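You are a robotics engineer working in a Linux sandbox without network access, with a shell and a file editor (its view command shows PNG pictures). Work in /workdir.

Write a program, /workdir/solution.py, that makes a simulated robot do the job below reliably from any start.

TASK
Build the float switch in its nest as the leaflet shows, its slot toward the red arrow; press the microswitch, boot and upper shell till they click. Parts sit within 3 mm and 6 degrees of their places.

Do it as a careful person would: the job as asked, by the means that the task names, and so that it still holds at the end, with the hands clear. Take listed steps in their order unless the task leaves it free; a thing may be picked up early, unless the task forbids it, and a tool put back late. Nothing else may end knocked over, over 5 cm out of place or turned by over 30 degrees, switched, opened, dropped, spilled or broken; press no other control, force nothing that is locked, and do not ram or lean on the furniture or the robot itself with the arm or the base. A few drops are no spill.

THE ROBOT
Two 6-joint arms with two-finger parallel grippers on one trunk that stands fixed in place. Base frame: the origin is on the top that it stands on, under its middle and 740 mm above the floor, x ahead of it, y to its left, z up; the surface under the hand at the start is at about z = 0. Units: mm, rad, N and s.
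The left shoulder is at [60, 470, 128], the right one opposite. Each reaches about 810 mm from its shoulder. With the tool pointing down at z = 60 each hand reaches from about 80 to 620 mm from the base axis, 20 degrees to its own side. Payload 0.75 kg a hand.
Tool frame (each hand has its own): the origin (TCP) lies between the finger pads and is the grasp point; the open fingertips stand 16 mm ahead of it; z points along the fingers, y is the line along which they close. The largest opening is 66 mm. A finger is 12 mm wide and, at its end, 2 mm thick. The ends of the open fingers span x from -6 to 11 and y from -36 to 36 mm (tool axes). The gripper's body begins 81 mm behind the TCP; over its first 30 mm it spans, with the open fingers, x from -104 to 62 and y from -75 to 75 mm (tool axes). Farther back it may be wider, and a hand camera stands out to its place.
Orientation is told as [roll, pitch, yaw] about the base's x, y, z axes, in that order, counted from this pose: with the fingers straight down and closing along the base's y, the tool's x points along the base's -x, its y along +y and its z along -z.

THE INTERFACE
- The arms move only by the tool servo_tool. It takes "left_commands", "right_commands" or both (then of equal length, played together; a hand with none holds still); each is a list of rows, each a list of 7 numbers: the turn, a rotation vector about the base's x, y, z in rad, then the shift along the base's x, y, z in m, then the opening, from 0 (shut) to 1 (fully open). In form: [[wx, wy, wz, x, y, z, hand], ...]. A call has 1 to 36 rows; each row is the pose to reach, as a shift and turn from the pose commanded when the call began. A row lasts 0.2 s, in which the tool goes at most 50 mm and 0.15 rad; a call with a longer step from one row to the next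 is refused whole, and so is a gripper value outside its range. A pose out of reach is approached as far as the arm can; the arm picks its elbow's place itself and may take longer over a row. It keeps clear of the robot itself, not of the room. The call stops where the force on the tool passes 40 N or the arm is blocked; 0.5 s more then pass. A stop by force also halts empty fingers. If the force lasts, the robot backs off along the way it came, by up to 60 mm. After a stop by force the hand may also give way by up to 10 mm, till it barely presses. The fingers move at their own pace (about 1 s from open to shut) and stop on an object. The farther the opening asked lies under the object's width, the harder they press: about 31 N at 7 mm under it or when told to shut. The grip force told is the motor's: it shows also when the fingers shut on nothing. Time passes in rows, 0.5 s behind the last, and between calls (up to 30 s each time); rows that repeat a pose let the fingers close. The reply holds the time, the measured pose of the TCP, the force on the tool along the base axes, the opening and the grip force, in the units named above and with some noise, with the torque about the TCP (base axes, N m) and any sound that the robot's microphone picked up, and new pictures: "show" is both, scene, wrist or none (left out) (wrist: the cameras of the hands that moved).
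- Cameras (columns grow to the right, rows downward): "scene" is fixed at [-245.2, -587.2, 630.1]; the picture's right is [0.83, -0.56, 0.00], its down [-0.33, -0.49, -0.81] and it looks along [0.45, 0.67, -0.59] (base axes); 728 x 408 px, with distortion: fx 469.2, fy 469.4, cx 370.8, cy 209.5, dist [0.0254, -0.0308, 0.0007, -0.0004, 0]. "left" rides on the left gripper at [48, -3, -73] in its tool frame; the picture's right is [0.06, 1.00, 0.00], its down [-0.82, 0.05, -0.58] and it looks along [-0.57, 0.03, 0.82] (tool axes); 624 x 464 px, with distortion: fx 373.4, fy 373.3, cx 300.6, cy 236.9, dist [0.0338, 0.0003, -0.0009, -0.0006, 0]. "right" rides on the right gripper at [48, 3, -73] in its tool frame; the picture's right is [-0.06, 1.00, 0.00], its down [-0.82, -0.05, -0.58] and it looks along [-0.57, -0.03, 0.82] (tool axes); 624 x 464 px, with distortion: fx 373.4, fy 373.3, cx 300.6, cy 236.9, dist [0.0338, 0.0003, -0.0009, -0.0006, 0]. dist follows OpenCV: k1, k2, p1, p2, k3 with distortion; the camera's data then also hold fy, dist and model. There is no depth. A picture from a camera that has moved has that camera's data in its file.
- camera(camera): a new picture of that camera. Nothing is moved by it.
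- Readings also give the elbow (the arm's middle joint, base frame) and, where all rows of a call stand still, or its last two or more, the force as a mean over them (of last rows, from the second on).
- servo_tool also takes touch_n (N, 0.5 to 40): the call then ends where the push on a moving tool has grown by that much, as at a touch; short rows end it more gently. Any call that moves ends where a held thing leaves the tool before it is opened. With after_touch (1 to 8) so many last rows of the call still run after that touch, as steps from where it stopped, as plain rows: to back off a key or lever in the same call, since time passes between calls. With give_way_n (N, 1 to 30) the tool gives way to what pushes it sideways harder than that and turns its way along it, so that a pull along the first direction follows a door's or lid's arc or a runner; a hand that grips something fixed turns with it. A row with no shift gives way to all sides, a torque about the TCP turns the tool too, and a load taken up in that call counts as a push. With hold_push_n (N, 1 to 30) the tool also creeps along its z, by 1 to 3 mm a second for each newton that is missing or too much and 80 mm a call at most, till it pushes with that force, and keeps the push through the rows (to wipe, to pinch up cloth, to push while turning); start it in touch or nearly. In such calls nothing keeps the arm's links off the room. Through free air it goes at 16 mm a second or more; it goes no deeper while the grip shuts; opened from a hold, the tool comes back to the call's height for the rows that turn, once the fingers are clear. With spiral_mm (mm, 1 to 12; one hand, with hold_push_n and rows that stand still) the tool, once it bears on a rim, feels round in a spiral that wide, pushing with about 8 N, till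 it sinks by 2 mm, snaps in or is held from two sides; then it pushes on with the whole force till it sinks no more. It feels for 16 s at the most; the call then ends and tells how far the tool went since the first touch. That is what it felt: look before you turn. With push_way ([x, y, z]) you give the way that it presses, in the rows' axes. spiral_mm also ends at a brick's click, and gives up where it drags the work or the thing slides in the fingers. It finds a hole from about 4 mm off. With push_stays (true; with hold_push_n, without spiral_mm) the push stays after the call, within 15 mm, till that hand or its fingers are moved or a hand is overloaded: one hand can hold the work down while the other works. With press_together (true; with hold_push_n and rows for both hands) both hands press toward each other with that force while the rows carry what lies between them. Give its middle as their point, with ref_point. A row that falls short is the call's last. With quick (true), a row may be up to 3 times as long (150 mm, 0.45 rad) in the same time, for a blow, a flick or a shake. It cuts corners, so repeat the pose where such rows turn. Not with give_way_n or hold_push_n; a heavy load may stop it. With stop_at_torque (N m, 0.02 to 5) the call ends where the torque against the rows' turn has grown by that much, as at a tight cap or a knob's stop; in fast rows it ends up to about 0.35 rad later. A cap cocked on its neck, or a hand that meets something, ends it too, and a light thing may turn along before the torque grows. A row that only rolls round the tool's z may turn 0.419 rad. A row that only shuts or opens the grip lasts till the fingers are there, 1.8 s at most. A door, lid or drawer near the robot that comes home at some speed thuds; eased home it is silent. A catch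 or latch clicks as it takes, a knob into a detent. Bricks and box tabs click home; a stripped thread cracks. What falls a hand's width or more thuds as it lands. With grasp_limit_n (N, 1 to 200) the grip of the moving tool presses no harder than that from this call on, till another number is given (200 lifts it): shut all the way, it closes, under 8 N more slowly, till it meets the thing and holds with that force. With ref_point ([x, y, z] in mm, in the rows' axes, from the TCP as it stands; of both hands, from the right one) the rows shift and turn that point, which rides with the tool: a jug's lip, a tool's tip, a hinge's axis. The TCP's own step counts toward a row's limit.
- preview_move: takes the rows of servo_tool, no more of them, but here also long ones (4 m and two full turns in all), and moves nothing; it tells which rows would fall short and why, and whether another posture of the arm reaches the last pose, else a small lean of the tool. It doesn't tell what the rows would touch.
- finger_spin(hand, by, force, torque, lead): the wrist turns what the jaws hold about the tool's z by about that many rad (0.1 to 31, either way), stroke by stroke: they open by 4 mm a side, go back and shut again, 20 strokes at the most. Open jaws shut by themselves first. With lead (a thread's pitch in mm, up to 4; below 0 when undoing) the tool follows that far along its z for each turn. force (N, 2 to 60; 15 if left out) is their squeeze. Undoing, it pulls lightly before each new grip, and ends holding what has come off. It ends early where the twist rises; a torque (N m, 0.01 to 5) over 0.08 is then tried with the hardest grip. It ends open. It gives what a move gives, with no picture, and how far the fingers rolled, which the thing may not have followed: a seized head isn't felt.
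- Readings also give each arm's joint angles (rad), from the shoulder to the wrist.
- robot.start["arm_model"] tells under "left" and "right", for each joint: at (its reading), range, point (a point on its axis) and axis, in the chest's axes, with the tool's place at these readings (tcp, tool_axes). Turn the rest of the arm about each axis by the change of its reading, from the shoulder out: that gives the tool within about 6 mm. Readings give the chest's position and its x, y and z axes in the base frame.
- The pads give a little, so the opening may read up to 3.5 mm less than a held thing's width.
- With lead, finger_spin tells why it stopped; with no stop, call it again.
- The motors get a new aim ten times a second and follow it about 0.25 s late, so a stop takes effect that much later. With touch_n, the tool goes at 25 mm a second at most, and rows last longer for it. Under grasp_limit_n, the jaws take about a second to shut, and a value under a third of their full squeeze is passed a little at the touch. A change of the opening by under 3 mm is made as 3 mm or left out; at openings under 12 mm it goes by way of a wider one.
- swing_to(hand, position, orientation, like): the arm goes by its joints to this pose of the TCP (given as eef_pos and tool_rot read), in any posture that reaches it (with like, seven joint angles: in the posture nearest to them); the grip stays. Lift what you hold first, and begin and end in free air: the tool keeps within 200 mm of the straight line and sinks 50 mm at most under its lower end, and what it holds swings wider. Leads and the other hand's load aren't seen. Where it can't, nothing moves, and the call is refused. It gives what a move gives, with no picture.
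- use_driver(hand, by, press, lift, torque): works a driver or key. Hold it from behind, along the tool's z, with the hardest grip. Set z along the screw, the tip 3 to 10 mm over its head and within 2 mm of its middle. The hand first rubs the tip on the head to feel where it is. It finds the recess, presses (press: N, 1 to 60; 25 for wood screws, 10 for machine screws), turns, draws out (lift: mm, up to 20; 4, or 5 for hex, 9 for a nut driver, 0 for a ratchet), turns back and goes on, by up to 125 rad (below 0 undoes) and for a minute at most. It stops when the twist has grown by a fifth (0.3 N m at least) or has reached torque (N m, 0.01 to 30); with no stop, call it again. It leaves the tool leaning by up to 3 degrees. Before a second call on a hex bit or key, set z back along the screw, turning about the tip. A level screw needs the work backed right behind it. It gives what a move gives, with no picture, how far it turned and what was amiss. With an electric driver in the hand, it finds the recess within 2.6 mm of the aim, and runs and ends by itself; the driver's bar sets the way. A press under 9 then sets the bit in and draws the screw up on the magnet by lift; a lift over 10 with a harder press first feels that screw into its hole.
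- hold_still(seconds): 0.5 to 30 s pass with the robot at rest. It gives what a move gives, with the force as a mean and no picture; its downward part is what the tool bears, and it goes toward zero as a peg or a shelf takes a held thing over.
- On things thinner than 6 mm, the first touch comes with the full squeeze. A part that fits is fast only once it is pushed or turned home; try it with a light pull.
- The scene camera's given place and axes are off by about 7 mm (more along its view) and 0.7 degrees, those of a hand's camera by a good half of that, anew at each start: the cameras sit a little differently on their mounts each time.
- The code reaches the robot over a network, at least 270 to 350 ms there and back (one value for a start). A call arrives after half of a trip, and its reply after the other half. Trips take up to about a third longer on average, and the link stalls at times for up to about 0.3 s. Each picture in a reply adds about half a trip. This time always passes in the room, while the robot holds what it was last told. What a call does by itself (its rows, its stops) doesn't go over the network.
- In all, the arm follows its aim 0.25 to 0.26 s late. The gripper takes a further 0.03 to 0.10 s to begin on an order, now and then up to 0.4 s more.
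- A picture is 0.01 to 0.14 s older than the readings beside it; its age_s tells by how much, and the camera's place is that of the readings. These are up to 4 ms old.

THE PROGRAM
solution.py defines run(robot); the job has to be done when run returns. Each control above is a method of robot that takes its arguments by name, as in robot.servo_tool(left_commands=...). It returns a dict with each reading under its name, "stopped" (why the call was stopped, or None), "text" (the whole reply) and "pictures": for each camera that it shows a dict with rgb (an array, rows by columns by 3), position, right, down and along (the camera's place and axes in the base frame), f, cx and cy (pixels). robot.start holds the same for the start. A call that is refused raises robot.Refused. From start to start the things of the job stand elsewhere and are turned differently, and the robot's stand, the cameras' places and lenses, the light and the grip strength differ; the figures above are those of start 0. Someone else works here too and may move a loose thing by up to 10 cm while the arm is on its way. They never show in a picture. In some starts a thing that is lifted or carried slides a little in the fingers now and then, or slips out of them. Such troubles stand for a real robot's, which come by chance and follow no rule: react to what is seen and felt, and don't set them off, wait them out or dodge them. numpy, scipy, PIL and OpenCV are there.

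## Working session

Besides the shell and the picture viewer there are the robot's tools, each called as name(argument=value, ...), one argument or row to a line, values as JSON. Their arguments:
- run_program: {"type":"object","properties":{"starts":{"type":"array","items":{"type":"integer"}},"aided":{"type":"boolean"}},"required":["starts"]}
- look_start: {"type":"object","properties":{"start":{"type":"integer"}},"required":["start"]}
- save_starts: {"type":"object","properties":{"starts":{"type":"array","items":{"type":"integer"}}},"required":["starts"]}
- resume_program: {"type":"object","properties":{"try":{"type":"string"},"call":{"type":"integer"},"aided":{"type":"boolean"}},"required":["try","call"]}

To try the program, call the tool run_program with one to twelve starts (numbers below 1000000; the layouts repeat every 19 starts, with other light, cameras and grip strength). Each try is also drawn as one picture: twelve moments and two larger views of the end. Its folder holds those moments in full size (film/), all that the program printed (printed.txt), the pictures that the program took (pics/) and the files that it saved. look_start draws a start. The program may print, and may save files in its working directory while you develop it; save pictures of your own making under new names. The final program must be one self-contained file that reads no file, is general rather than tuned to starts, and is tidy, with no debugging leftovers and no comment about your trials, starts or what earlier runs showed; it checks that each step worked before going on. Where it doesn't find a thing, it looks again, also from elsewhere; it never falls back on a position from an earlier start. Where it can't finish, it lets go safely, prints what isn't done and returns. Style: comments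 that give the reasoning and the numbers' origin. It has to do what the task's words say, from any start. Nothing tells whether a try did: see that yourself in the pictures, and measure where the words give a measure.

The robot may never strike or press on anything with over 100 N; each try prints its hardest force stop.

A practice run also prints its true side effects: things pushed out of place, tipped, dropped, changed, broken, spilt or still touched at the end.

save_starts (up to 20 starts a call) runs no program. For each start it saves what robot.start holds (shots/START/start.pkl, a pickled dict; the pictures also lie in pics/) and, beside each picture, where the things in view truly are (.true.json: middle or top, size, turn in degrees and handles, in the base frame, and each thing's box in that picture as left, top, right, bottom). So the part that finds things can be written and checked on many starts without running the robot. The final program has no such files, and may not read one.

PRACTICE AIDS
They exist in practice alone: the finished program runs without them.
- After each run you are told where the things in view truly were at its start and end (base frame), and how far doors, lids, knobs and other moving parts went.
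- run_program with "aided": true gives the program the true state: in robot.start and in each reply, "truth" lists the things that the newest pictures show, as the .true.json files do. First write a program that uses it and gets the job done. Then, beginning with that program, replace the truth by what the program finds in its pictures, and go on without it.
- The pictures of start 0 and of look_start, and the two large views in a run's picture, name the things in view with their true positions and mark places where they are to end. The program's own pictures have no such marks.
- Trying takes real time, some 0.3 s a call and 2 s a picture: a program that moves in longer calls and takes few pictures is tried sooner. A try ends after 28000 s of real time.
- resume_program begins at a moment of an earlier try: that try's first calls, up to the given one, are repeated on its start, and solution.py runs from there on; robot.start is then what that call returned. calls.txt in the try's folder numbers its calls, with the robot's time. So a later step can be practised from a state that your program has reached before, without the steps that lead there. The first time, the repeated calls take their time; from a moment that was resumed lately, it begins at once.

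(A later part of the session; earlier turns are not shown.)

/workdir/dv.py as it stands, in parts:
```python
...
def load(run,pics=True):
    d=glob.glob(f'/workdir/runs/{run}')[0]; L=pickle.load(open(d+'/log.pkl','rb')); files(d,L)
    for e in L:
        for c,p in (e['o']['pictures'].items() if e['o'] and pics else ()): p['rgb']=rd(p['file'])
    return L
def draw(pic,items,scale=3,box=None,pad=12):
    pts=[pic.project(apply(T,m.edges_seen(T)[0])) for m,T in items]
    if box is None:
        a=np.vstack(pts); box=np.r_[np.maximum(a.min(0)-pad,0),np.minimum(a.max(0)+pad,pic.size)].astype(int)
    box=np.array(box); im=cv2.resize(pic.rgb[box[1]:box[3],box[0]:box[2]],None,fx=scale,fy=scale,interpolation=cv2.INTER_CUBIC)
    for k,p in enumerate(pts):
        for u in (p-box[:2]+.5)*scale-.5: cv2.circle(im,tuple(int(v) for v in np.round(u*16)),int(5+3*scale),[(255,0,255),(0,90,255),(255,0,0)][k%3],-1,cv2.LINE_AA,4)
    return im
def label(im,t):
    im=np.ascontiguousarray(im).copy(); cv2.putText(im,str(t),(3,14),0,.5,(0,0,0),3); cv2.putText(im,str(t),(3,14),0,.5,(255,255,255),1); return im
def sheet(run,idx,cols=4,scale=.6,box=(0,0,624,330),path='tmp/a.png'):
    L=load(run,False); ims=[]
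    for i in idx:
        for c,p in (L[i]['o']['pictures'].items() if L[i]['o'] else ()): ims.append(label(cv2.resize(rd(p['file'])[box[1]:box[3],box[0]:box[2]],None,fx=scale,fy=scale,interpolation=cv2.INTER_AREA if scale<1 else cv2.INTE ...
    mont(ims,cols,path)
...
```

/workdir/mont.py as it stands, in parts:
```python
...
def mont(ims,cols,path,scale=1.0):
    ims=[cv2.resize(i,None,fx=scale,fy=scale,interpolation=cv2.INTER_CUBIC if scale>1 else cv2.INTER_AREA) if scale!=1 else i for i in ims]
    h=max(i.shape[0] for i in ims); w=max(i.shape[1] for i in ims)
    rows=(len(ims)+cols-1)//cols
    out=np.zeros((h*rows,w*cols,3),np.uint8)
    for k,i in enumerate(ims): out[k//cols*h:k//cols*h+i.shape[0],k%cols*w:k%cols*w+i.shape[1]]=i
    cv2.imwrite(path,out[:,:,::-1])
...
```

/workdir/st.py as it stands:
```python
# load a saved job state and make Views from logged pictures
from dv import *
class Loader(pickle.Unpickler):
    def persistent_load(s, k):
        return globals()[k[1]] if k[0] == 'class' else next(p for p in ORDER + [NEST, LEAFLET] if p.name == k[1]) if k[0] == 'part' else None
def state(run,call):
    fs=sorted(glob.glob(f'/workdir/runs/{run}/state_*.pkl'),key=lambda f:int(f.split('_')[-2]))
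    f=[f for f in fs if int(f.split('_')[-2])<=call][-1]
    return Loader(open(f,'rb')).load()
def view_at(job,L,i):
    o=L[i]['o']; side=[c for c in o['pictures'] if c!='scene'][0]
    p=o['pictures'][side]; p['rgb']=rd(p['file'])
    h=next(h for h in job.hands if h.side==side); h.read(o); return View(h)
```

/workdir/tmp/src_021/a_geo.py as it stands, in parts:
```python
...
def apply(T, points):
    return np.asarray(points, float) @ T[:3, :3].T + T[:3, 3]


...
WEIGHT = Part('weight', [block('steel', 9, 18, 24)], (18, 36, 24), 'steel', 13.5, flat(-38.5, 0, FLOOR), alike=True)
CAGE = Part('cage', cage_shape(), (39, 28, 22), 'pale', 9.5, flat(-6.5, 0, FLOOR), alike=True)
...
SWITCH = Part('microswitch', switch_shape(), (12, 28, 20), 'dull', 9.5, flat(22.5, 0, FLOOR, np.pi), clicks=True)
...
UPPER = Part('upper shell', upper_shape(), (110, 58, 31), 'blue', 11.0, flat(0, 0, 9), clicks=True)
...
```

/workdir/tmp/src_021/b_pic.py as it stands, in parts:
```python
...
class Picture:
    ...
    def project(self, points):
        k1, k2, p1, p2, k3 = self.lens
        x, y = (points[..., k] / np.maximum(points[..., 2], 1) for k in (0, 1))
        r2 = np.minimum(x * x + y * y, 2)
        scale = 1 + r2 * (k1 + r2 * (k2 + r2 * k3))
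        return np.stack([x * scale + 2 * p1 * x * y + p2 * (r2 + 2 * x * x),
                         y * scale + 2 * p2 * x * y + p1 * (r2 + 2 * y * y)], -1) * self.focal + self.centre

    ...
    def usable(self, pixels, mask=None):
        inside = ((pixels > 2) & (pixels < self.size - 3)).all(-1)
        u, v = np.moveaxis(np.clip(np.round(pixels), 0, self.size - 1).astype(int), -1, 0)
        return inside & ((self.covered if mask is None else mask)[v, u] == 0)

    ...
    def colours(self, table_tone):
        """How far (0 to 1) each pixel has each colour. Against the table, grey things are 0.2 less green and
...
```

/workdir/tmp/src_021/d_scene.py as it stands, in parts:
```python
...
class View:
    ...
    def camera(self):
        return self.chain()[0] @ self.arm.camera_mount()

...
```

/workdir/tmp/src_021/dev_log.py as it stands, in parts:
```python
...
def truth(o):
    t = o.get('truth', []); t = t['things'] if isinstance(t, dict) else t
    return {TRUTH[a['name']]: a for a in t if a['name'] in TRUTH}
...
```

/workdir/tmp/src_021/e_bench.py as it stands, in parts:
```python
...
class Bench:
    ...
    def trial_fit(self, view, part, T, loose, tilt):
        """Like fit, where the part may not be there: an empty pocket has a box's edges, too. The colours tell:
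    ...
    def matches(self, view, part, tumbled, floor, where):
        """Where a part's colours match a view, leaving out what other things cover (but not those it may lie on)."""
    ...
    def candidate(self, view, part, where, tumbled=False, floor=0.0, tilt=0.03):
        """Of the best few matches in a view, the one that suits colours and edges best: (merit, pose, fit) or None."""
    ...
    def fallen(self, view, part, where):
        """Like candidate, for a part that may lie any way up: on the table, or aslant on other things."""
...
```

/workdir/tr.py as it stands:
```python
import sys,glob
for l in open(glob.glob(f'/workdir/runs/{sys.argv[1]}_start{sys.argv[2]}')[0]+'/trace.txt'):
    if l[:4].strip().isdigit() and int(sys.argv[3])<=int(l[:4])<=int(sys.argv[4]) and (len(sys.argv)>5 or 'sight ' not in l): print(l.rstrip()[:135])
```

```bash
cd /workdir && python tr.py 021 45 127 195 | head -80; python tr.py 021 42 92 112; python - <<E
from dv import *
L=load('021_start45',False)
for i in range(128,135):
    o=L[i]['o']; print(i,L[i]['name'],o['right_eef_pos'],o['right_tool_rot'],o['right_force'],o['right_opening'],o['right_joint angles'], truth(o).get(SWITCH,{}).get('centre'))
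sheet('021_start45',[128,129,130,131,178,179,180,181],cols=3,scale=.8,box=(0,0,624,464))
L=load('021_start46',False)
for e in L:
    t=truth(e['o']) if e['o'] and e['o']['pictures'] else {}
    if WEIGHT in t and e['i']>98: print(e['i'],t[WEIGHT]['centre'],end='; ')
E
```

```text
 127     ball in cage 0.053 0.84 -0.9 -2.0
 127 MOVE microswitch right [ 300. -240.    0.] tilt 40 cost 10.5 at [ 310.  -243.     6.1]
 128     locate microswitch 0.86 1.0 [-0.2 -0.3 -0.2 -0.2 -0.8 -1. ]
 128    off [ -0.1  -0.2  -0.2  29.7 -10.7 -37.8]
 129     locate microswitch 0.88 1.0 [-0.2 -0.4 -0.1  0.5 -0.3 -0.9]
 129    off [ -0.   -0.1   0.1  13.   -4.2 -16.9]
 130     locate microswitch 0.92 1.0 [-0.2 -0.3  0.   0.5 -0.  -0.6]
 130    off [ 0.1 -0.   0.1  5.2 -0.4 -6.5]
 131    grip [-0.3 -0.1 -1.   2.8 -4.2 -5.3]
 132    grip [-0.7 -0.1 -1.4  1.5 -5.8 -4.9]
 133    grip [-0.8  0.2 -1.2  0.9 -5.8 -5. ]
 134 TROUBLE something keeps the fingers from the microswitch
 137     locate microswitch 0.88 1.0 [ 0.6 -1.1  0.1 -0.5  0.7 -0.3]
 137     locate boot 0.82 1.0 [ 0.  -0.3 -0.2 -0.2  0.4 -0. ]
 137 MOVE microswitch right [ 300. -240.    0.] tilt 40 cost 12.5 at [ 309.  -242.8    6.1]
 138     locate microswitch 0.86 1.0 [-0.  -0.5  0.   0.9 -0.8 -0.7]
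 138    off [  0.3  -0.1   0.1  29.4 -10.8 -36.6]
 139     locate microswitch 0.88 1.0 [-0.1 -0.3 -0.   0.5  0.  -0.5]
 139    off [ -0.1  -0.3   0.   12.5  -6.1 -17. ]
 140     locate microswitch 0.91 1.0 [-0.2 -0.3 -0.1  0.1 -0.  -0.4]
 140    off [ 0.1 -0.   0.   3.8 -0.9 -6.4]
 141    grip [-0.7  0.  -1.   1.6 -4.2 -5. ]
 142    grip [-0.8  0.1 -0.8  1.2 -4.1 -5. ]
 143    grip [-0.9  0.2 -0.6  0.9 -4.1 -5. ]
 144 TROUBLE something keeps the fingers from the microswitch
 147     locate microswitch 0.88 1.0 [ 0.6 -1.2  0.2 -0.5  0.3 -0.4]
 147     locate boot 0.82 1.0 [ 0.1 -0.2  0.2  0.3 -0.  -0.2]
 147 MOVE microswitch right [ 300. -240.    0.] tilt 40 cost 14.5 at [ 309.1 -242.9    6.1]
 148     locate microswitch 0.86 1.0 [-0.1 -0.4 -0.2  1.  -0.4 -0.6]
 148    off [  0.1  -0.2  -0.2  30.8 -11.2 -37.1]
 149     locate microswitch 0.88 1.0 [-0.  -0.3  0.2  0.3 -0.  -0.5]
 149    off [ -0.3   0.    0.   12.5  -5.6 -17.8]
 150     locate microswitch 0.92 1.0 [-0.2 -0.3 -0.2  0.2 -0.6 -0.2]
 150    off [-0.   0.   0.1  4.5 -2.  -6.6]
 151    grip [-0.8 -0.2 -1.   2.7 -5.2 -4.7]
 152    grip [-0.8  0.2 -0.6  1.2 -3.9 -5. ]
 153    grip [-1.   0.2 -0.4  1.  -3.9 -4.9]
 154 TROUBLE something keeps the fingers from the microswitch
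 157     locate microswitch 0.87 1.0 [ 0.7 -0.9  0.2 -0.7  0.2 -0.1]
 157     locate boot 0.84 1.0 [ 0.1 -0.3  0.1  0.2 -0.2  0.1]
 157 MOVE microswitch right [ 300. -240.    0.] tilt 40 cost 16.5 at [ 309.1 -243.2    6.1]
 158     locate microswitch 0.86 1.0 [-0.1 -0.5 -0.1  1.  -0.2 -0.8]
 158    off [  0.1  -0.2  -0.   30.8 -10.9 -36.1]
 159     locate microswitch 0.87 1.0 [-0.1 -0.3 -0.1  0.4 -0.2 -0.3]
 159    off [  0.1  -0.3  -0.1  13.1  -5.1 -16.7]
 160     locate microswitch 0.91 1.0 [-0.  -0.3  0.   0.2 -0.1 -0.3]
 160    off [ 0.2 -0.1  0.   2.8 -0.6 -5.4]
 161    grip [-0.3  0.  -0.9  0.5 -3.3 -4.4]
 162    grip [-0.4  0.1 -0.8  0.2 -3.4 -4.5]
 163    grip [-0.5  0.1 -0.7  0.3 -3.9 -4.2]
 164 TROUBLE something keeps the fingers from the microswitch
 167     locate microswitch 0.87 1.0 [ 0.6 -0.9  0.1 -0.7  0.4 -0.1]
 167     locate boot 0.84 1.0 [-0.  -0.3 -0.1 -0.   0.3  0.1]
 167 MOVE microswitch right [ 300. -240.    0.] tilt 40 cost 18.5 at [ 309.1 -242.8    6.1]
 168     locate microswitch 0.86 1.0 [-0.  -0.3 -0.   1.1 -0.5 -0.3]
 168    off [  0.3  -0.3  -0.1  31.8 -11.  -35.9]
 169     locate microswitch 0.88 1.0 [-0.1 -0.3 -0.1  0.2 -0.1 -0.4]
 169    off [ -0.2  -0.1   0.1  12.8  -5.9 -17.2]
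 170     locate microswitch 0.91 1.0 [ 0.  -0.3  0.1  0.1  0.1 -0.3]
 170    off [ 0.  -0.   0.1  4.7 -1.9 -5.4]
 171    grip [-0.7  0.1 -0.4  0.8 -3.2 -3.7]
 172    grip [-0.9  0.1 -0.2  0.5 -2.4 -3.3]
 173    grip [-0.7  0.2 -0.4  0.  -2.8 -3.8]
 174 TROUBLE something keeps the fingers from the microswitch
 177     locate microswitch 0.89 1.0 [ 0.3 -0.6  0.  -0.9  0.2 -0.3]
 177     locate boot 0.84 1.0 [ 0.  -0.3 -0.  -0.1 -0.1  0.3]
 177 MOVE microswitch right [ 300. -240.    0.] tilt 40 cost 20.5 at [ 309.  -243.1    6.1]
 178     locate microswitch 0.86 1.0 [-0.1 -0.3 -0.   1.  -0.5 -0.4]
 178    off [  0.2  -0.1  -0.1  31.2 -10.6 -36.5]
 179     locate microswitch 0.89 1.0 [ 0.  -0.4  0.   0.   0.2 -0.4]
 179    off [  0.1  -0.4  -0.2  13.4  -3.7 -16.4]
 180     locate microswitch 0.91 1.0 [-0.2 -0.4 -0.   0.2 -0.  -0.3]
 180    off [ 0.3 -0.1 -0.4  3.6 -1.3 -5.2]
 181    grip [-0.1 -0.  -0.4 -0.4 -1.7 -3.2]
 182    grip [-0.3 -0.1 -0.4 -0.6 -1.8 -2.7]
 183    grip [-0.7  0.2  0.1 -0.7 -1.3 -2.6]
 185    closed 26.9 28.0 30.7
 186     load 0.94 0.77 [-0.2  0.2  0.3  0.1  0.1  0.6] [-0.1  0.1  0.1  0.3  0.1  0.2]
 188     load 0.85 0.77 [-0.2  0.   0.2  0.   0.1  0.7] [-0.1 -0.   0.1  0.2  0.1  0.3]
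 190    down 2 [ 0.1 -0.  -0.2  0.3  0.8  0.2] [-2.1 -1.8  2. ]
  92     locate cage 0.76 1.0 [ 1.8  1.2  0.1 -1.   1.8  0.5]
  92 MOVE cage left into nest tilt 0 cost 2.5 at [209.5 -58.1   0. ]
  94     locate cage 0.87 1.0 [-0.4 -0.7 -0.   0.6 -2.4 -1.6]
  94    off [ -0.2  -0.3  -0.1   0.9  -0.7 -48.2]
  95     locate cage 0.0 1.0 [ 0.   0.   0.   0.4 -0.   0.2]
  95     instead None
  95 TROUBLE the cage is not to be seen where it was
  99     locate cage 0.0 1.0 [ 0.   0.   0.   1.6 -1.4  1.2]
  99     instead None
 100     locate cage 0.0 1.0 [ 0.   0.   0.  -3.6  3.6 -1.5]
 100     instead None
 101     locate cage 0.0 1.0 [-0.  -0.   4.1 -0.6 12.1  1.7]
 101     instead ((0.52), (0.77), array([ -0. ,  -0. ,   4.8, -91.5,   8.5,  -0. ]))
 101     in place weight 0.77 [ 0.1 -0.1 -0.5 -0.3 -0.8 -0.2]
 101     locate microswitch 0.87 0.87 [-0.5 -0.3  0.4  0.5  1.3 -0.9]
 101     locate boot 0.79 1.0 [ 0.5 -0.1 -0.1 -0.2  0.4  0. ]
 101 MOVE cage right [210. -60.   0.] tilt 30 cost 13.0 at [119.1 -51.8   0. ]
 102     locate cage 0.69 1.0 [ 3.6  3.7 -0.3 -0.9  2.  -1.7]
 102     instead ((0.6), (0.91), array([ 98.7,  -4.8, -72.6,  11.2,   8.1,  19.5]))
 102 TROUBLE the cage lies elsewhere than was thought
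 102 MOVE cage right [237.3 -79.3  19.5] tilt 30 cost 18.6 at [131.5 -47.   19.5]
 104     locate cage 0.26 1.0 [-0.3  1.   3.7 -4.9 -2.6 -3.3]
 104     instead ((0.53), (0.8), array([-97.1,   4.9,  66.3, -12.4,  -4.7, -19.5]))
 104 TROUBLE the cage lies elsewhere than was thought
 104 MOVE cage right [210. -60.   0.] tilt 30 cost 13.1 at [119.6 -52.   -0. ]
 106     locate cage 0.69 1.0 [ 3.3  3.2  0.  -1.4  1.7 -2. ]
 106     instead ((0.58), (0.88), array([ -4.9, -97.1,  66.2,  10.7,   7.4,  19.5]))
 106 TROUBLE the cage lies elsewhere than was thought
 106 MOVE cage right [237.4 -79.3  19.5] tilt 30 cost 18.6 at [131.4 -47.6  19.5]
 108     locate cage 0.26 1.0 [-0.2  0.8  3.6 -3.9 -3.1 -2. ]
 108     instead ((0.54), (0.8), array([  5.2,  98.6, -72.1, -12.3,  -5. , -19.5]))
 108 TROUBLE the cage lies elsewhere than was thought
 108 MOVE cage right [210. -60.   0.] tilt 30 cost 13.1 at [119.6 -52.4  -0. ]
 110     locate cage 0.73 1.0 [ 3.3  3.2 -0.2 -2.   1.9 -2.7]
 110    off [  0.2  -0.3  -0.1 -18.3  20.1 -41.7]
 111     locate cage 0.81 1.0 [-0.2 -0.2 -0.1  1.1 -0.9 -0.4]
 111    off [  0.1   0.1   0.1  -7.6   7.  -19.9]
 112     locate cage 0.86 1.0 [-0.1 -0.1 -0.   0.3 -0.2 -0.4]
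 112    off [ 0.3 -0.   0.2 -2.3  3.2 -5.3]
128 servo_tool [258.6, -244.6, 52.6] [0.021, 0.679, 2.634] [1.4, 2.6, -0.3] 42.2 [1.267, 0.108, 0.0, 2.246, -0.752, 1.11, -0.902] [295.0, -242.0, 6.0]
129 servo_tool [275.9, -251.9, 32.2] [0.019, 0.686, 2.625] [-0.1, -1.9, -2.0] 42.2 [1.208, 0.166, 0.0, 2.265, -0.812, 1.035, -0.866] [295.0, -242.0, 6.0]
130 servo_tool [284.2, -256.0, 22.2] [0.017, 0.691, 2.623] [-1.4, -4.8, -1.3] 42.2 [1.18, 0.194, 0.0, 2.276, -0.846, 1.0, -0.841] [295.0, -242.0, 6.0]
131 servo_tool [287.0, -252.3, 20.9] [0.009, 0.687, 2.636] [-5.5, -5.8, 12.6] 42.2 [1.176, 0.199, 0.0, 2.272, -0.862, 0.981, -0.846] [295.0, -242.0, 6.0]
132 servo_tool [288.5, -250.8, 20.5] [0.0, 0.684, 2.637] [-8.3, -10.4, 15.8] 42.2 [1.173, 0.199, 0.0, 2.272, -0.867, 0.97, -0.846] [295.0, -242.0, 6.0]
133 servo_tool [289.2, -250.9, 20.6] [-0.004, 0.688, 2.632] [-5.9, -5.9, 15.3] 42.2 [1.171, 0.201, 0.0, 2.272, -0.871, 0.972, -0.841] [295.0, -242.0, 6.0]
134 servo_tool [289.3, -251.7, 20.6] [-0.003, 0.688, 2.623] [-6.7, -11.5, 16.5] 42.2 [1.171, 0.201, 0.0, 2.271, -0.867, 0.976, -0.838] [295.0, -242.0, 6.0]
100 [190.0, 9.0, 24.0]; 103 [190.0, 9.0, 24.0]; 104 [190.0, 9.0, 24.0]; 105 [190.0, 9.0, 24.0]; 108 [190.0, 9.0, 24.0]; 109 [190.0, 9.0, 24.0]; 114 [190.0, 9.0, 24.0]; 116 [190.0, 9.0, 24.0]; 119 [190.0, 9.0, 24.0]; 120 [190.0, 9.0, 24.0]; 121 [190.0, 9.0, 24.0]; 124 [190.0, 9.0, 24.0]; 125 [190.0, 9.0, 24.0]; 130 [190.0, 9.0, 24.0]; 133 [190.0, 9.0, 24.0]; 134 [190.0, 9.0, 24.0]; 135 [190.0, 9.0, 24.0]; 138 [190.0, 9.0, 24.0]; 139 [190.0, 9.0, 24.0]; 140 [190.0, 9.0, 24.0]; 141 [190.0, 9.0, 24.0]; 142 [190.0, 9.0, 24.0]; 147 [190.0, 9.0, 24.0]; 148 [190.0, 9.0, 24.0]; 149 [190.0, 9.0, 24.0]; 150 [190.0, 9.0, 24.0]; 153 [190.0, 9.0, 24.0]; 155 [190.0, 9.0, 24.0]; 162 [190.0,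 9.0, 24.0]; 164 [190.0, 9.0, 24.0]; 165 [190.0, 9.0, 24.0]; 166 [190.0, 9.0, 24.0]; 169 [190.0, 9.0, 24.0]; 170 [190.0, 9.0, 24.0]; 171 [190.0, 9.0, 24.0]; 173 [190.0, 9.0, 24.0]; 175 [190.0, 9.0, 24.0]; 176 [190.0, 9.0, 24.0]; 177 [190.0, 9.0, 24.0]; 180 [190.0, 9.0, 24.0]; 181 [190.0, 9.0, 24.0]; 186 [190.0, 9.0, 24.0]; 188 [190.0, 9.0, 24.0]; 189 [190.0, 9.0, 24.0]; 190 [190.0, 9.0, 24.0]; 193 [190.0, 9.0, 24.0]; 195 [190.0, 9.0, 24.0]; 200 [190.0, 9.0, 24.0]; 201 [190.0, 9.0, 24.0]; 202 [190.0, 9.0, 24.0]; 203 [190.0, 9.0, 24.0]; 206 [190.0, 9.0, 24.0]; 207 [190.0, 9.0, 24.0]; 208 [190.0, 9.0, 24.0]; 209 [190.0, 9.0, 24.0]; 210 [190.0, 9.0, 24.0]; 211 [190.0, 9.0, 24.0]; 212 [190.0, 9.0, 24.0]; 217 [190.0, 8.0, 24.0]; 218 [190.0, 8.0, 24.0]; 219 [190.0, 8.0, 24.0]; 220 [190.0, 8.0, 24.0]; 224 [190.0, 8.0, 24.0]; 225 [190.0, 8.0, 24.0]; 226 [190.0, 8.0, 24.0]; 227 [190.0, 8.0, 24.0]; 228 [190.0, 8.0, 24.0]; 229 [190.0, 8.0, 24.0]; 236 [190.0, 8.0, 24.0]; 237 [190.0, 8.0, 24.0]; 239 [190.0, 8.0, 24.0]; 240 [190.0, 8.0, 24.0]; 241 [190.0, 8.0, 24.0]; 244 [190.0, 8.0, 24.0]; 246 [190.0, 8.0, 24.0]; 247 [190.0, 8.0, 24.0]; 248 [190.0, 8.0, 24.0]; 249 [190.0, 8.0, 24.0]; 250 [190.0, 8.0, 24.0]; 251 [190.0, 8.0, 24.0]; 258 [190.0, 8.0, 24.0]; 
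```

View /workdir/tmp/a.png

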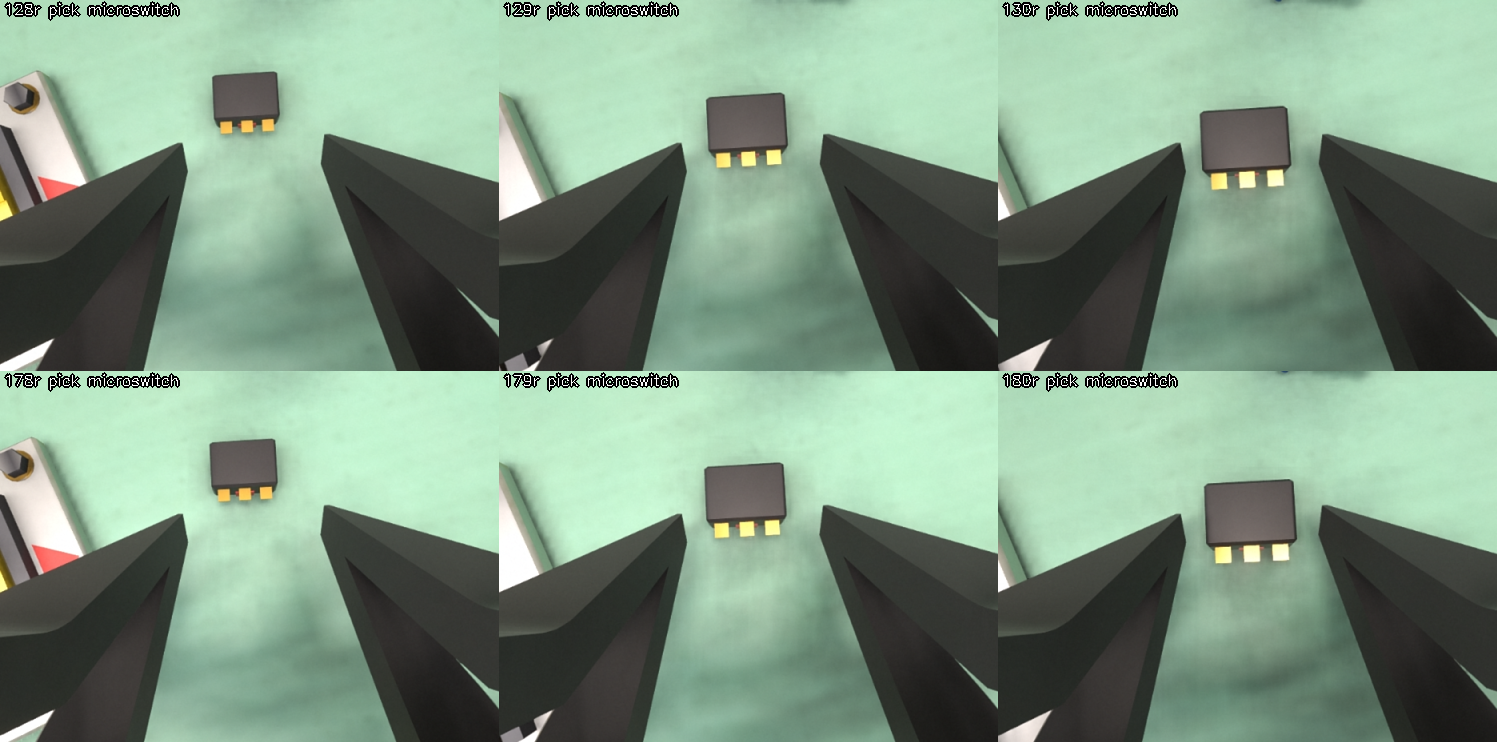

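```bash
cd /workdir && python - <<E
from st import *
L=load('021_start45',False)
last=None
for e in L:
    t=truth(e['o']) if e['o'] and e['o']['pictures'] else {}
    if UPPER in t and t[UPPER]['centre']!=last: last=t[UPPER]['centre']; print(e['i'],last,t[UPPER].get('turn'),t[UPPER].get('yaw'))
job=state('021_start45',40)
ims=[]
for e in L[:39]:
    if not(e['o'] and e['o']['pictures']) or e['i']<5: continue
    t=truth(e['o'])
    v=view_at(job,L,e['i'])
    px=v.picture.project(apply(inv(v.camera()),[128,-154,30]))
    if not v.picture.usable(px): continue
    c=job.bench.candidate(v,UPPER,job.bench.on_table)
    print(e['i'],px,c and (round(c[0],2),round(c[2].score,2),round(c[2].share,2),c[1][:3,3]))
    ims.append(label(v.picture.rgb[:330],e['i']))
mont(ims,3,'tmp/a.png')
job=state('021_start42',101); L=load('021_start42',False)
v=view_at(job,L,102); b=job.bench
f=b.trial_fit(v,CAGE,b.things[CAGE].pose,9,.02)
g=b.fallen(v,CAGE,lambda x,y:np.hypot(x-120,y+52)<40)
print(f.score,g[0],g[2].score)
for s,T in b.matches(v,CAGE,True,0,lambda x,y:np.hypot(x-120,y+52)<40)[:30]: print(round(s,2),T[:3,3],T[2,:3],round(b.trial_fit(v,CAGE,T,3,.03).score,2))
box=(220,20,400,170)
mont([draw(v.picture,[],4,box) if 0 else cv2.resize(v.picture.rgb[20:170,220:400],None,fx=3,fy=3),draw(v.picture,[(CAGE.mesh,f.T)],3,box),draw(v.picture,[(CAGE.mesh,g[2].T)],3,box)],3,'tmp/b.png')
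E
```

```text
0 [120.0, -162.0, 16.0] None 43.0
137 [122.0, -160.0, 16.0] None 43.0
147 [123.0, -159.0, 16.0] None 42.0
157 [123.0, -157.0, 16.0] None 42.0
167 [123.0, -155.0, 16.0] None 43.0
177 [124.0, -155.0, 16.0] None 43.0
186 [125.0, -154.0, 16.0] None 43.0
256 [125.0, -152.0, 46.0] None 43.0
257 [291.0, -82.0, 63.0] None -89.0
258 [289.0, -81.0, 45.0] None -90.0
259 [290.0, -82.0, 44.0] None -90.0
260 [290.0, -81.0, 39.0] None -90.0
268 [290.0, -80.0, 33.0] None -90.0
11 [ 24.4 205.9] (np.float64(0.33), np.float64(0.99), np.float64(0.41), array([ 124., -163.,    0.]))
18 [441.5   9.9] None
19 [420.9 140.6] None
20 [238.2 197.3] None
21 [222.9  84.4] None
0.6931395153774939 0.6022562111466015 0.9098205840602387
0.91 [119.1 -50.8   0. ] [0. 0. 1.] 0.63
0.91 [119.1 -50.8   0. ] [0. 0. 1.] 0.63
0.87 [119.1 -50.8   0. ] [0. 0. 1.] 0.69
0.87 [119.1 -50.8   0. ] [0. 0. 1.] 0.69
0.78 [113.4 -57.9  19.5] [-1.  0.  0.] 0.49
0.78 [113.4 -57.9  19.5] [1. 0. 0.] 0.49
0.78 [130.3 -43.7  19.5] [-1.  0.  0.] 0.91
0.78 [130.3 -43.7  19.5] [1. 0. 0.] 0.91
0.74 [114.8 -59.2  19.5] [-1.  0.  0.] 0.78
0.74 [114.8 -59.2  19.5] [1. 0. 0.] 0.78
0.74 [128.9 -42.4  19.5] [-1.  0.  0.] 0.84
0.74 [128.9 -42.4  19.5] [1. 0. 0.] 0.84
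0.73 [119.1 -50.8   0. ] [0. 0. 1.] 0.26
0.73 [119.1 -50.8   0. ] [0. 0. 1.] 0.25
0.69 [119.1 -50.8   0. ] [0. 0. 1.] 0.25
0.69 [119.1 -50.8   0. ] [0. 0. 1.] 0.25
0.68 [112.3 -57.2  19.5] [-1.  0.  0.] 0.76
0.68 [112.3 -57.2  19.5] [1. 0. 0.] 0.75
0.68 [131.4 -46.2  19.5] [-1.  0.  0.] 0.76
0.68 [131.4 -46.2  19.5] [1. 0. 0.] 0.75
0.67 [117.3 -61.2  19.5] [-1.  0.  0.] 0.52
0.67 [117.3 -61.2  19.5] [1. 0. 0.] 0.52
0.66 [128.3 -43.1  19.5] [-1.  0.  0.] 0.51
0.66 [128.3 -43.1  19.5] [1. 0. 0.] 0.51
0.65 [111.6 -59.7  14. ] [0. 1. 0.] 0.42
0.65 [111.6 -59.7  14. ] [ 0. -1.  0.] 0.42
0.65 [131.7 -63.8  19.5] [-1.  0.  0.] 0.75
0.65 [131.7 -63.8  19.5] [1. 0. 0.] 0.75
0.64 [133.1 -62.5  19.5] [-1.  0.  0.] 0.62
0.64 [133.1 -62.5  19.5] [1. 0. 0.] 0.62
```

View /workdir/tmp/a.png

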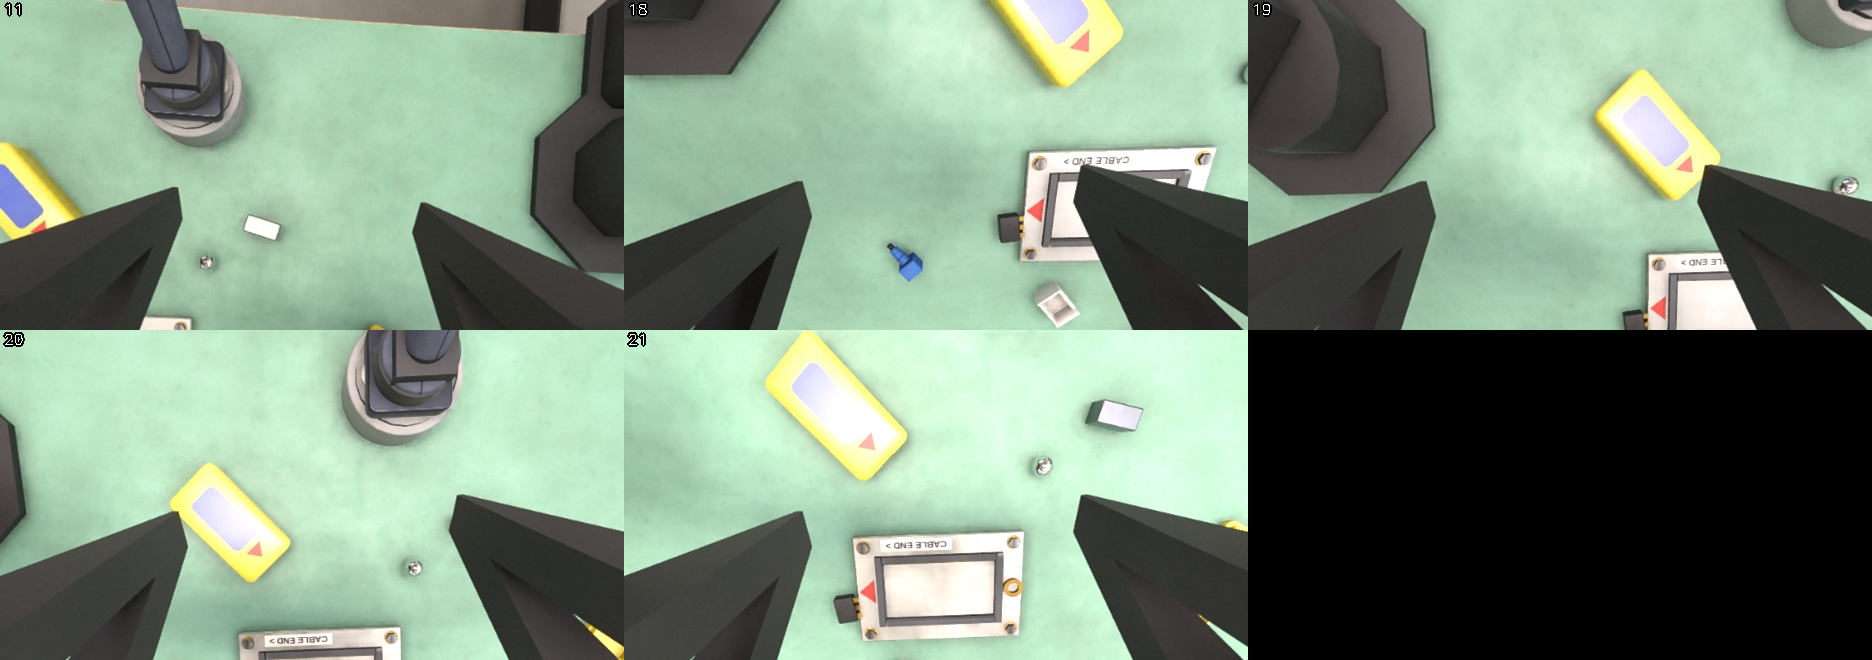

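View /workdir/tmp/b.png

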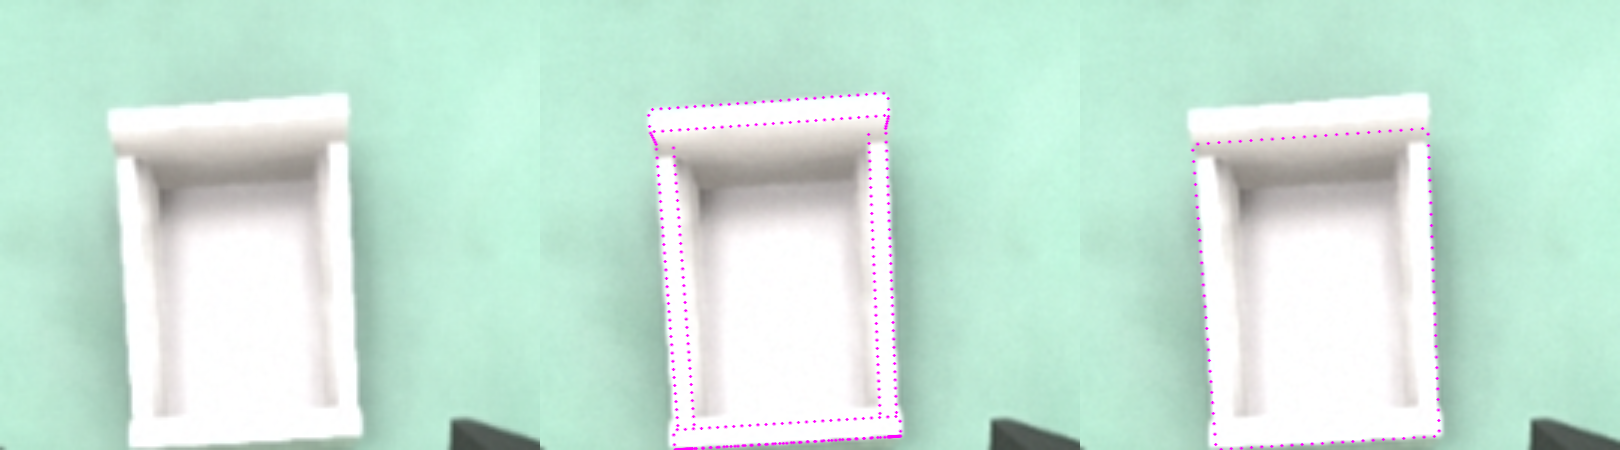

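```bash
cd /workdir && cat merits.py t7.py cstat.py | head -90; python - <<E
from st import *
L=load('021_start45',False)
job=state('021_start45',40)
ims=[]
for i in (19,20,21):
    v=view_at(job,L,i); c=v.colours()
    print(i,v.table_tone,[ (round(s,2),T[:3,3]) for s,T in job.bench.matches(v,UPPER,False,0,job.bench.on_table)[:2]])
    ims+=[v.picture.rgb[:330]]+[label(np.dstack([np.uint8(255*c[k][:330])]*3),k) for k in ('blue','yellow','pale')]
mont([cv2.resize(i,None,fx=.6,fy=.6) for i in ims],4,'tmp/a.png')
E
```

```text
# best true / false merit per part in the calibration views
from st import *
def true_xy(L,p):
    for e in L:
        t=truth(e['o']) if e['o'] else {}
        if p in t: return np.array(t[p]['centre'][:2])
parts=[p for p in ORDER if p.name[:2] in sys.argv[2].split(',')]
for d in sorted(glob.glob(f'/workdir/runs/{sys.argv[1]}_*'),key=lambda d:int(d.split('start')[1])):
    r=d.split('/')[-1]; L=load(r,False)
    try: n=min(int(f.split('_')[-2]) for f in glob.glob(d+'/state_*'))
    except ValueError: continue
    job=state(r,n); B=job.bench; out=[]; t0=time.process_time()
    vs=[view_at(job,L,i) for i in range(7,n+1) if L[i]['o']['pictures']]
    known={p:B.things.pop(p) for p in ORDER if p in B.things}
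    for p in parts:
        xy=true_xy(L,p); fs=[f for f in (B.candidate(v,p,B.on_table) for v in vs) if f]
        good=sorted([round(f[0],2) for f in fs if norm(apply(f[1],p.middle)[:2]-xy)<18])[::-1]; bad=sorted([(round(f[0],2),round(f[2].score,2)) for f in fs if norm(apply(f[1],p.middle)[:2]-xy)>=18])[::-1]
        out.append(f'{p.name[:3]} {good[:3]} x{bad[:1]}')
    print(r,' | '.join(out),'%.0fs'%(time.process_time()-t0),flush=True)
# planner on all true layouts; nest pose from tmp/nests.pkl
from dv import *
import json
nests=pickle.load(open('tmp/nests.pkl','rb'))
def true_pose(p,t):
    if p is SWITCH: return flat(*t['centre'][:2],0,np.radians(t['yaw']))@resting_poses(p,False)[0]
    if p is BALL: return flat(*t['centre'][:2],{10:0,18:8,14:4.1,22:12.5}[int(t['centre'][2])])
    T=flat(*t['centre'][:2],0,np.radians(t['yaw']))
    return T@pose((-10,0,0)) if p is BOOT else T
def layout(k):
    st=pickle.load(open(f'shots/{k}/start.pkl','rb')); R=type('R',(),dict(start=st)); arms=[Arm(R,s) for s in ('left','right')]; B=Bench(arms); d={}
    for f in glob.glob(f'shots/{k}/pics/*.true.json'):
        for t in json.load(open(f))['things']: d[t['name']]=t
    for n,p in TRUTH.items(): B.things[p]=Thing(p,true_pose(p,d[n]))
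    t=d['float switch leaflet']; B.things[LEAFLET]=Thing(LEAFLET,flat(*t['centre'][:2],0,np.radians(t['yaw']+90))@pose((-96.5,0,0)))
    B.things[NEST]=Thing(NEST,nests[k]); return arms,B
if __name__=='__main__':
  for k in map(int,sys.argv[1:] or range(19)):
    arms,B=layout(k); N=B.things[NEST].pose
    out=[]; t0=time.time()
    for p in [BALL]*bool(B.lies_on(BALL,B.things[BALL].pose))+ORDER:
        away=not out and p is BALL; s=p.name[:4]+':'
        for n in range(4):
            T=B.things[p].pose; m=Planner(B,arms,p).plan(away)
            if not m: s+=' NONE'; break
            tilt=lambda X:np.degrees(np.arccos(min(1,-X[2,2])))
            s+=' %s%d/%d/%.1f'%(m.arm.side[0],tilt(T@m.grip),m.opening-m.width,m.cost)
            B.things[p]=Thing(p,N@m.goal if m.into_nest else m.goal)
            if m.into_nest or away: break
            s+='>(%d,%d|%d)'%(*m.goal[:2,3],tilt(m.goal@m.grip))
        out.append(s)
    print(k,N[:2,3].round(),'%ds'%(time.time()-t0),' | '.join(out),flush=True)
from dv import *
TONES={LOWER:['yellow','red'],UPPER:['yellow','red','blue'],BOOT:['blue','dull'],WEIGHT:['dull'],CAGE:['dull'],SWITCH:['dull','red','brass']}
rows=[]
for d in sorted(glob.glob(f'/workdir/runs/{sys.argv[1]}_*')):
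    L=load(d.split('/')[-1],False); tone={}
    for e in L:
        if not e['o'] or not e['o']['pictures'] or not e.get('fits') or e['i']<39: continue
        side=[c for c in e['o']['pictures'] if c!='scene'][0]
        p=e['o']['pictures'][side]; p['rgb']=rd(p['file']); P=Picture(p); t=P.table_tone(); tone[side]=t if t is not None else tone.get(side)
        if tone[side] is None: continue
        o=e['o']; cam=pose(p['position'],squared_up([p[k] for k in ('right','down','along')])); tr=truth(o)
        r,pi,y=o[side+'_tool_rot']; tool=pose(o[side+'_eef_pos'],turn([0,0,y])@turn([0,pi,0])@turn([r,0,0])@DOWN)
        P.paint(P.covered,Mesh(finger_shape(max(o[side+'_opening'],0),-55),30),inv(cam)@tool,10)
        C=P.colours(tone[side]); seen=set()
        for n,T,s in sorted(e['fits'],key=lambda f:-f[2]):
            part=next((q for q in TONES if q.name==n),None)
            if not part or s<.55 or n not in e['tag'] or o[side+'_grip_force']>5: continue
            W=cam@T; mid=apply(W,part.middle); k=(n,*np.round(mid[:2]/25))
            if k in seen: continue
            seen.add(k); h=apply(W,part.skin)[:,2]; px=P.project(apply(T,part.skin[h>h.max()-.3*np.ptp(h)])); u=P.usable(px)
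            if u.sum()<3: continue
            c=sample(np.max([C[a] for a in TONES[part]],axis=0),px[None])[0][u].mean()
            ok=part in tr and norm((mid-tr[part]['centre'])[:2])<22+.04*T[2,3] and abs(mid[2]-tr[part]['centre'][2])<22
            rows.append((n,ok,round(float(c),2),round(s,2),d.split('/')[-1],e['i']))
        p['rgb']=None
for n in {r[0] for r in rows}:
    g=sorted((r for r in rows if r[0]==n and r[1]),key=lambda r:r[2]); b=sorted((r for r in rows if r[0]==n and not r[1]),key=lambda r:-r[2])
    print(n,len(g),'true low',[r[2:] for r in g[:5]],'\n    false',len(b),[r[2:] for r in b[:6]])
19 [ 0.2 -0.   5.3] [(0.21, array([ 124., -163.,    0.])), (0.16, array([ 124., -163.,    0.]))]
20 [ 0.2 -0.   5.4] []
21 [ 0.2 -0.   5.4] []
```

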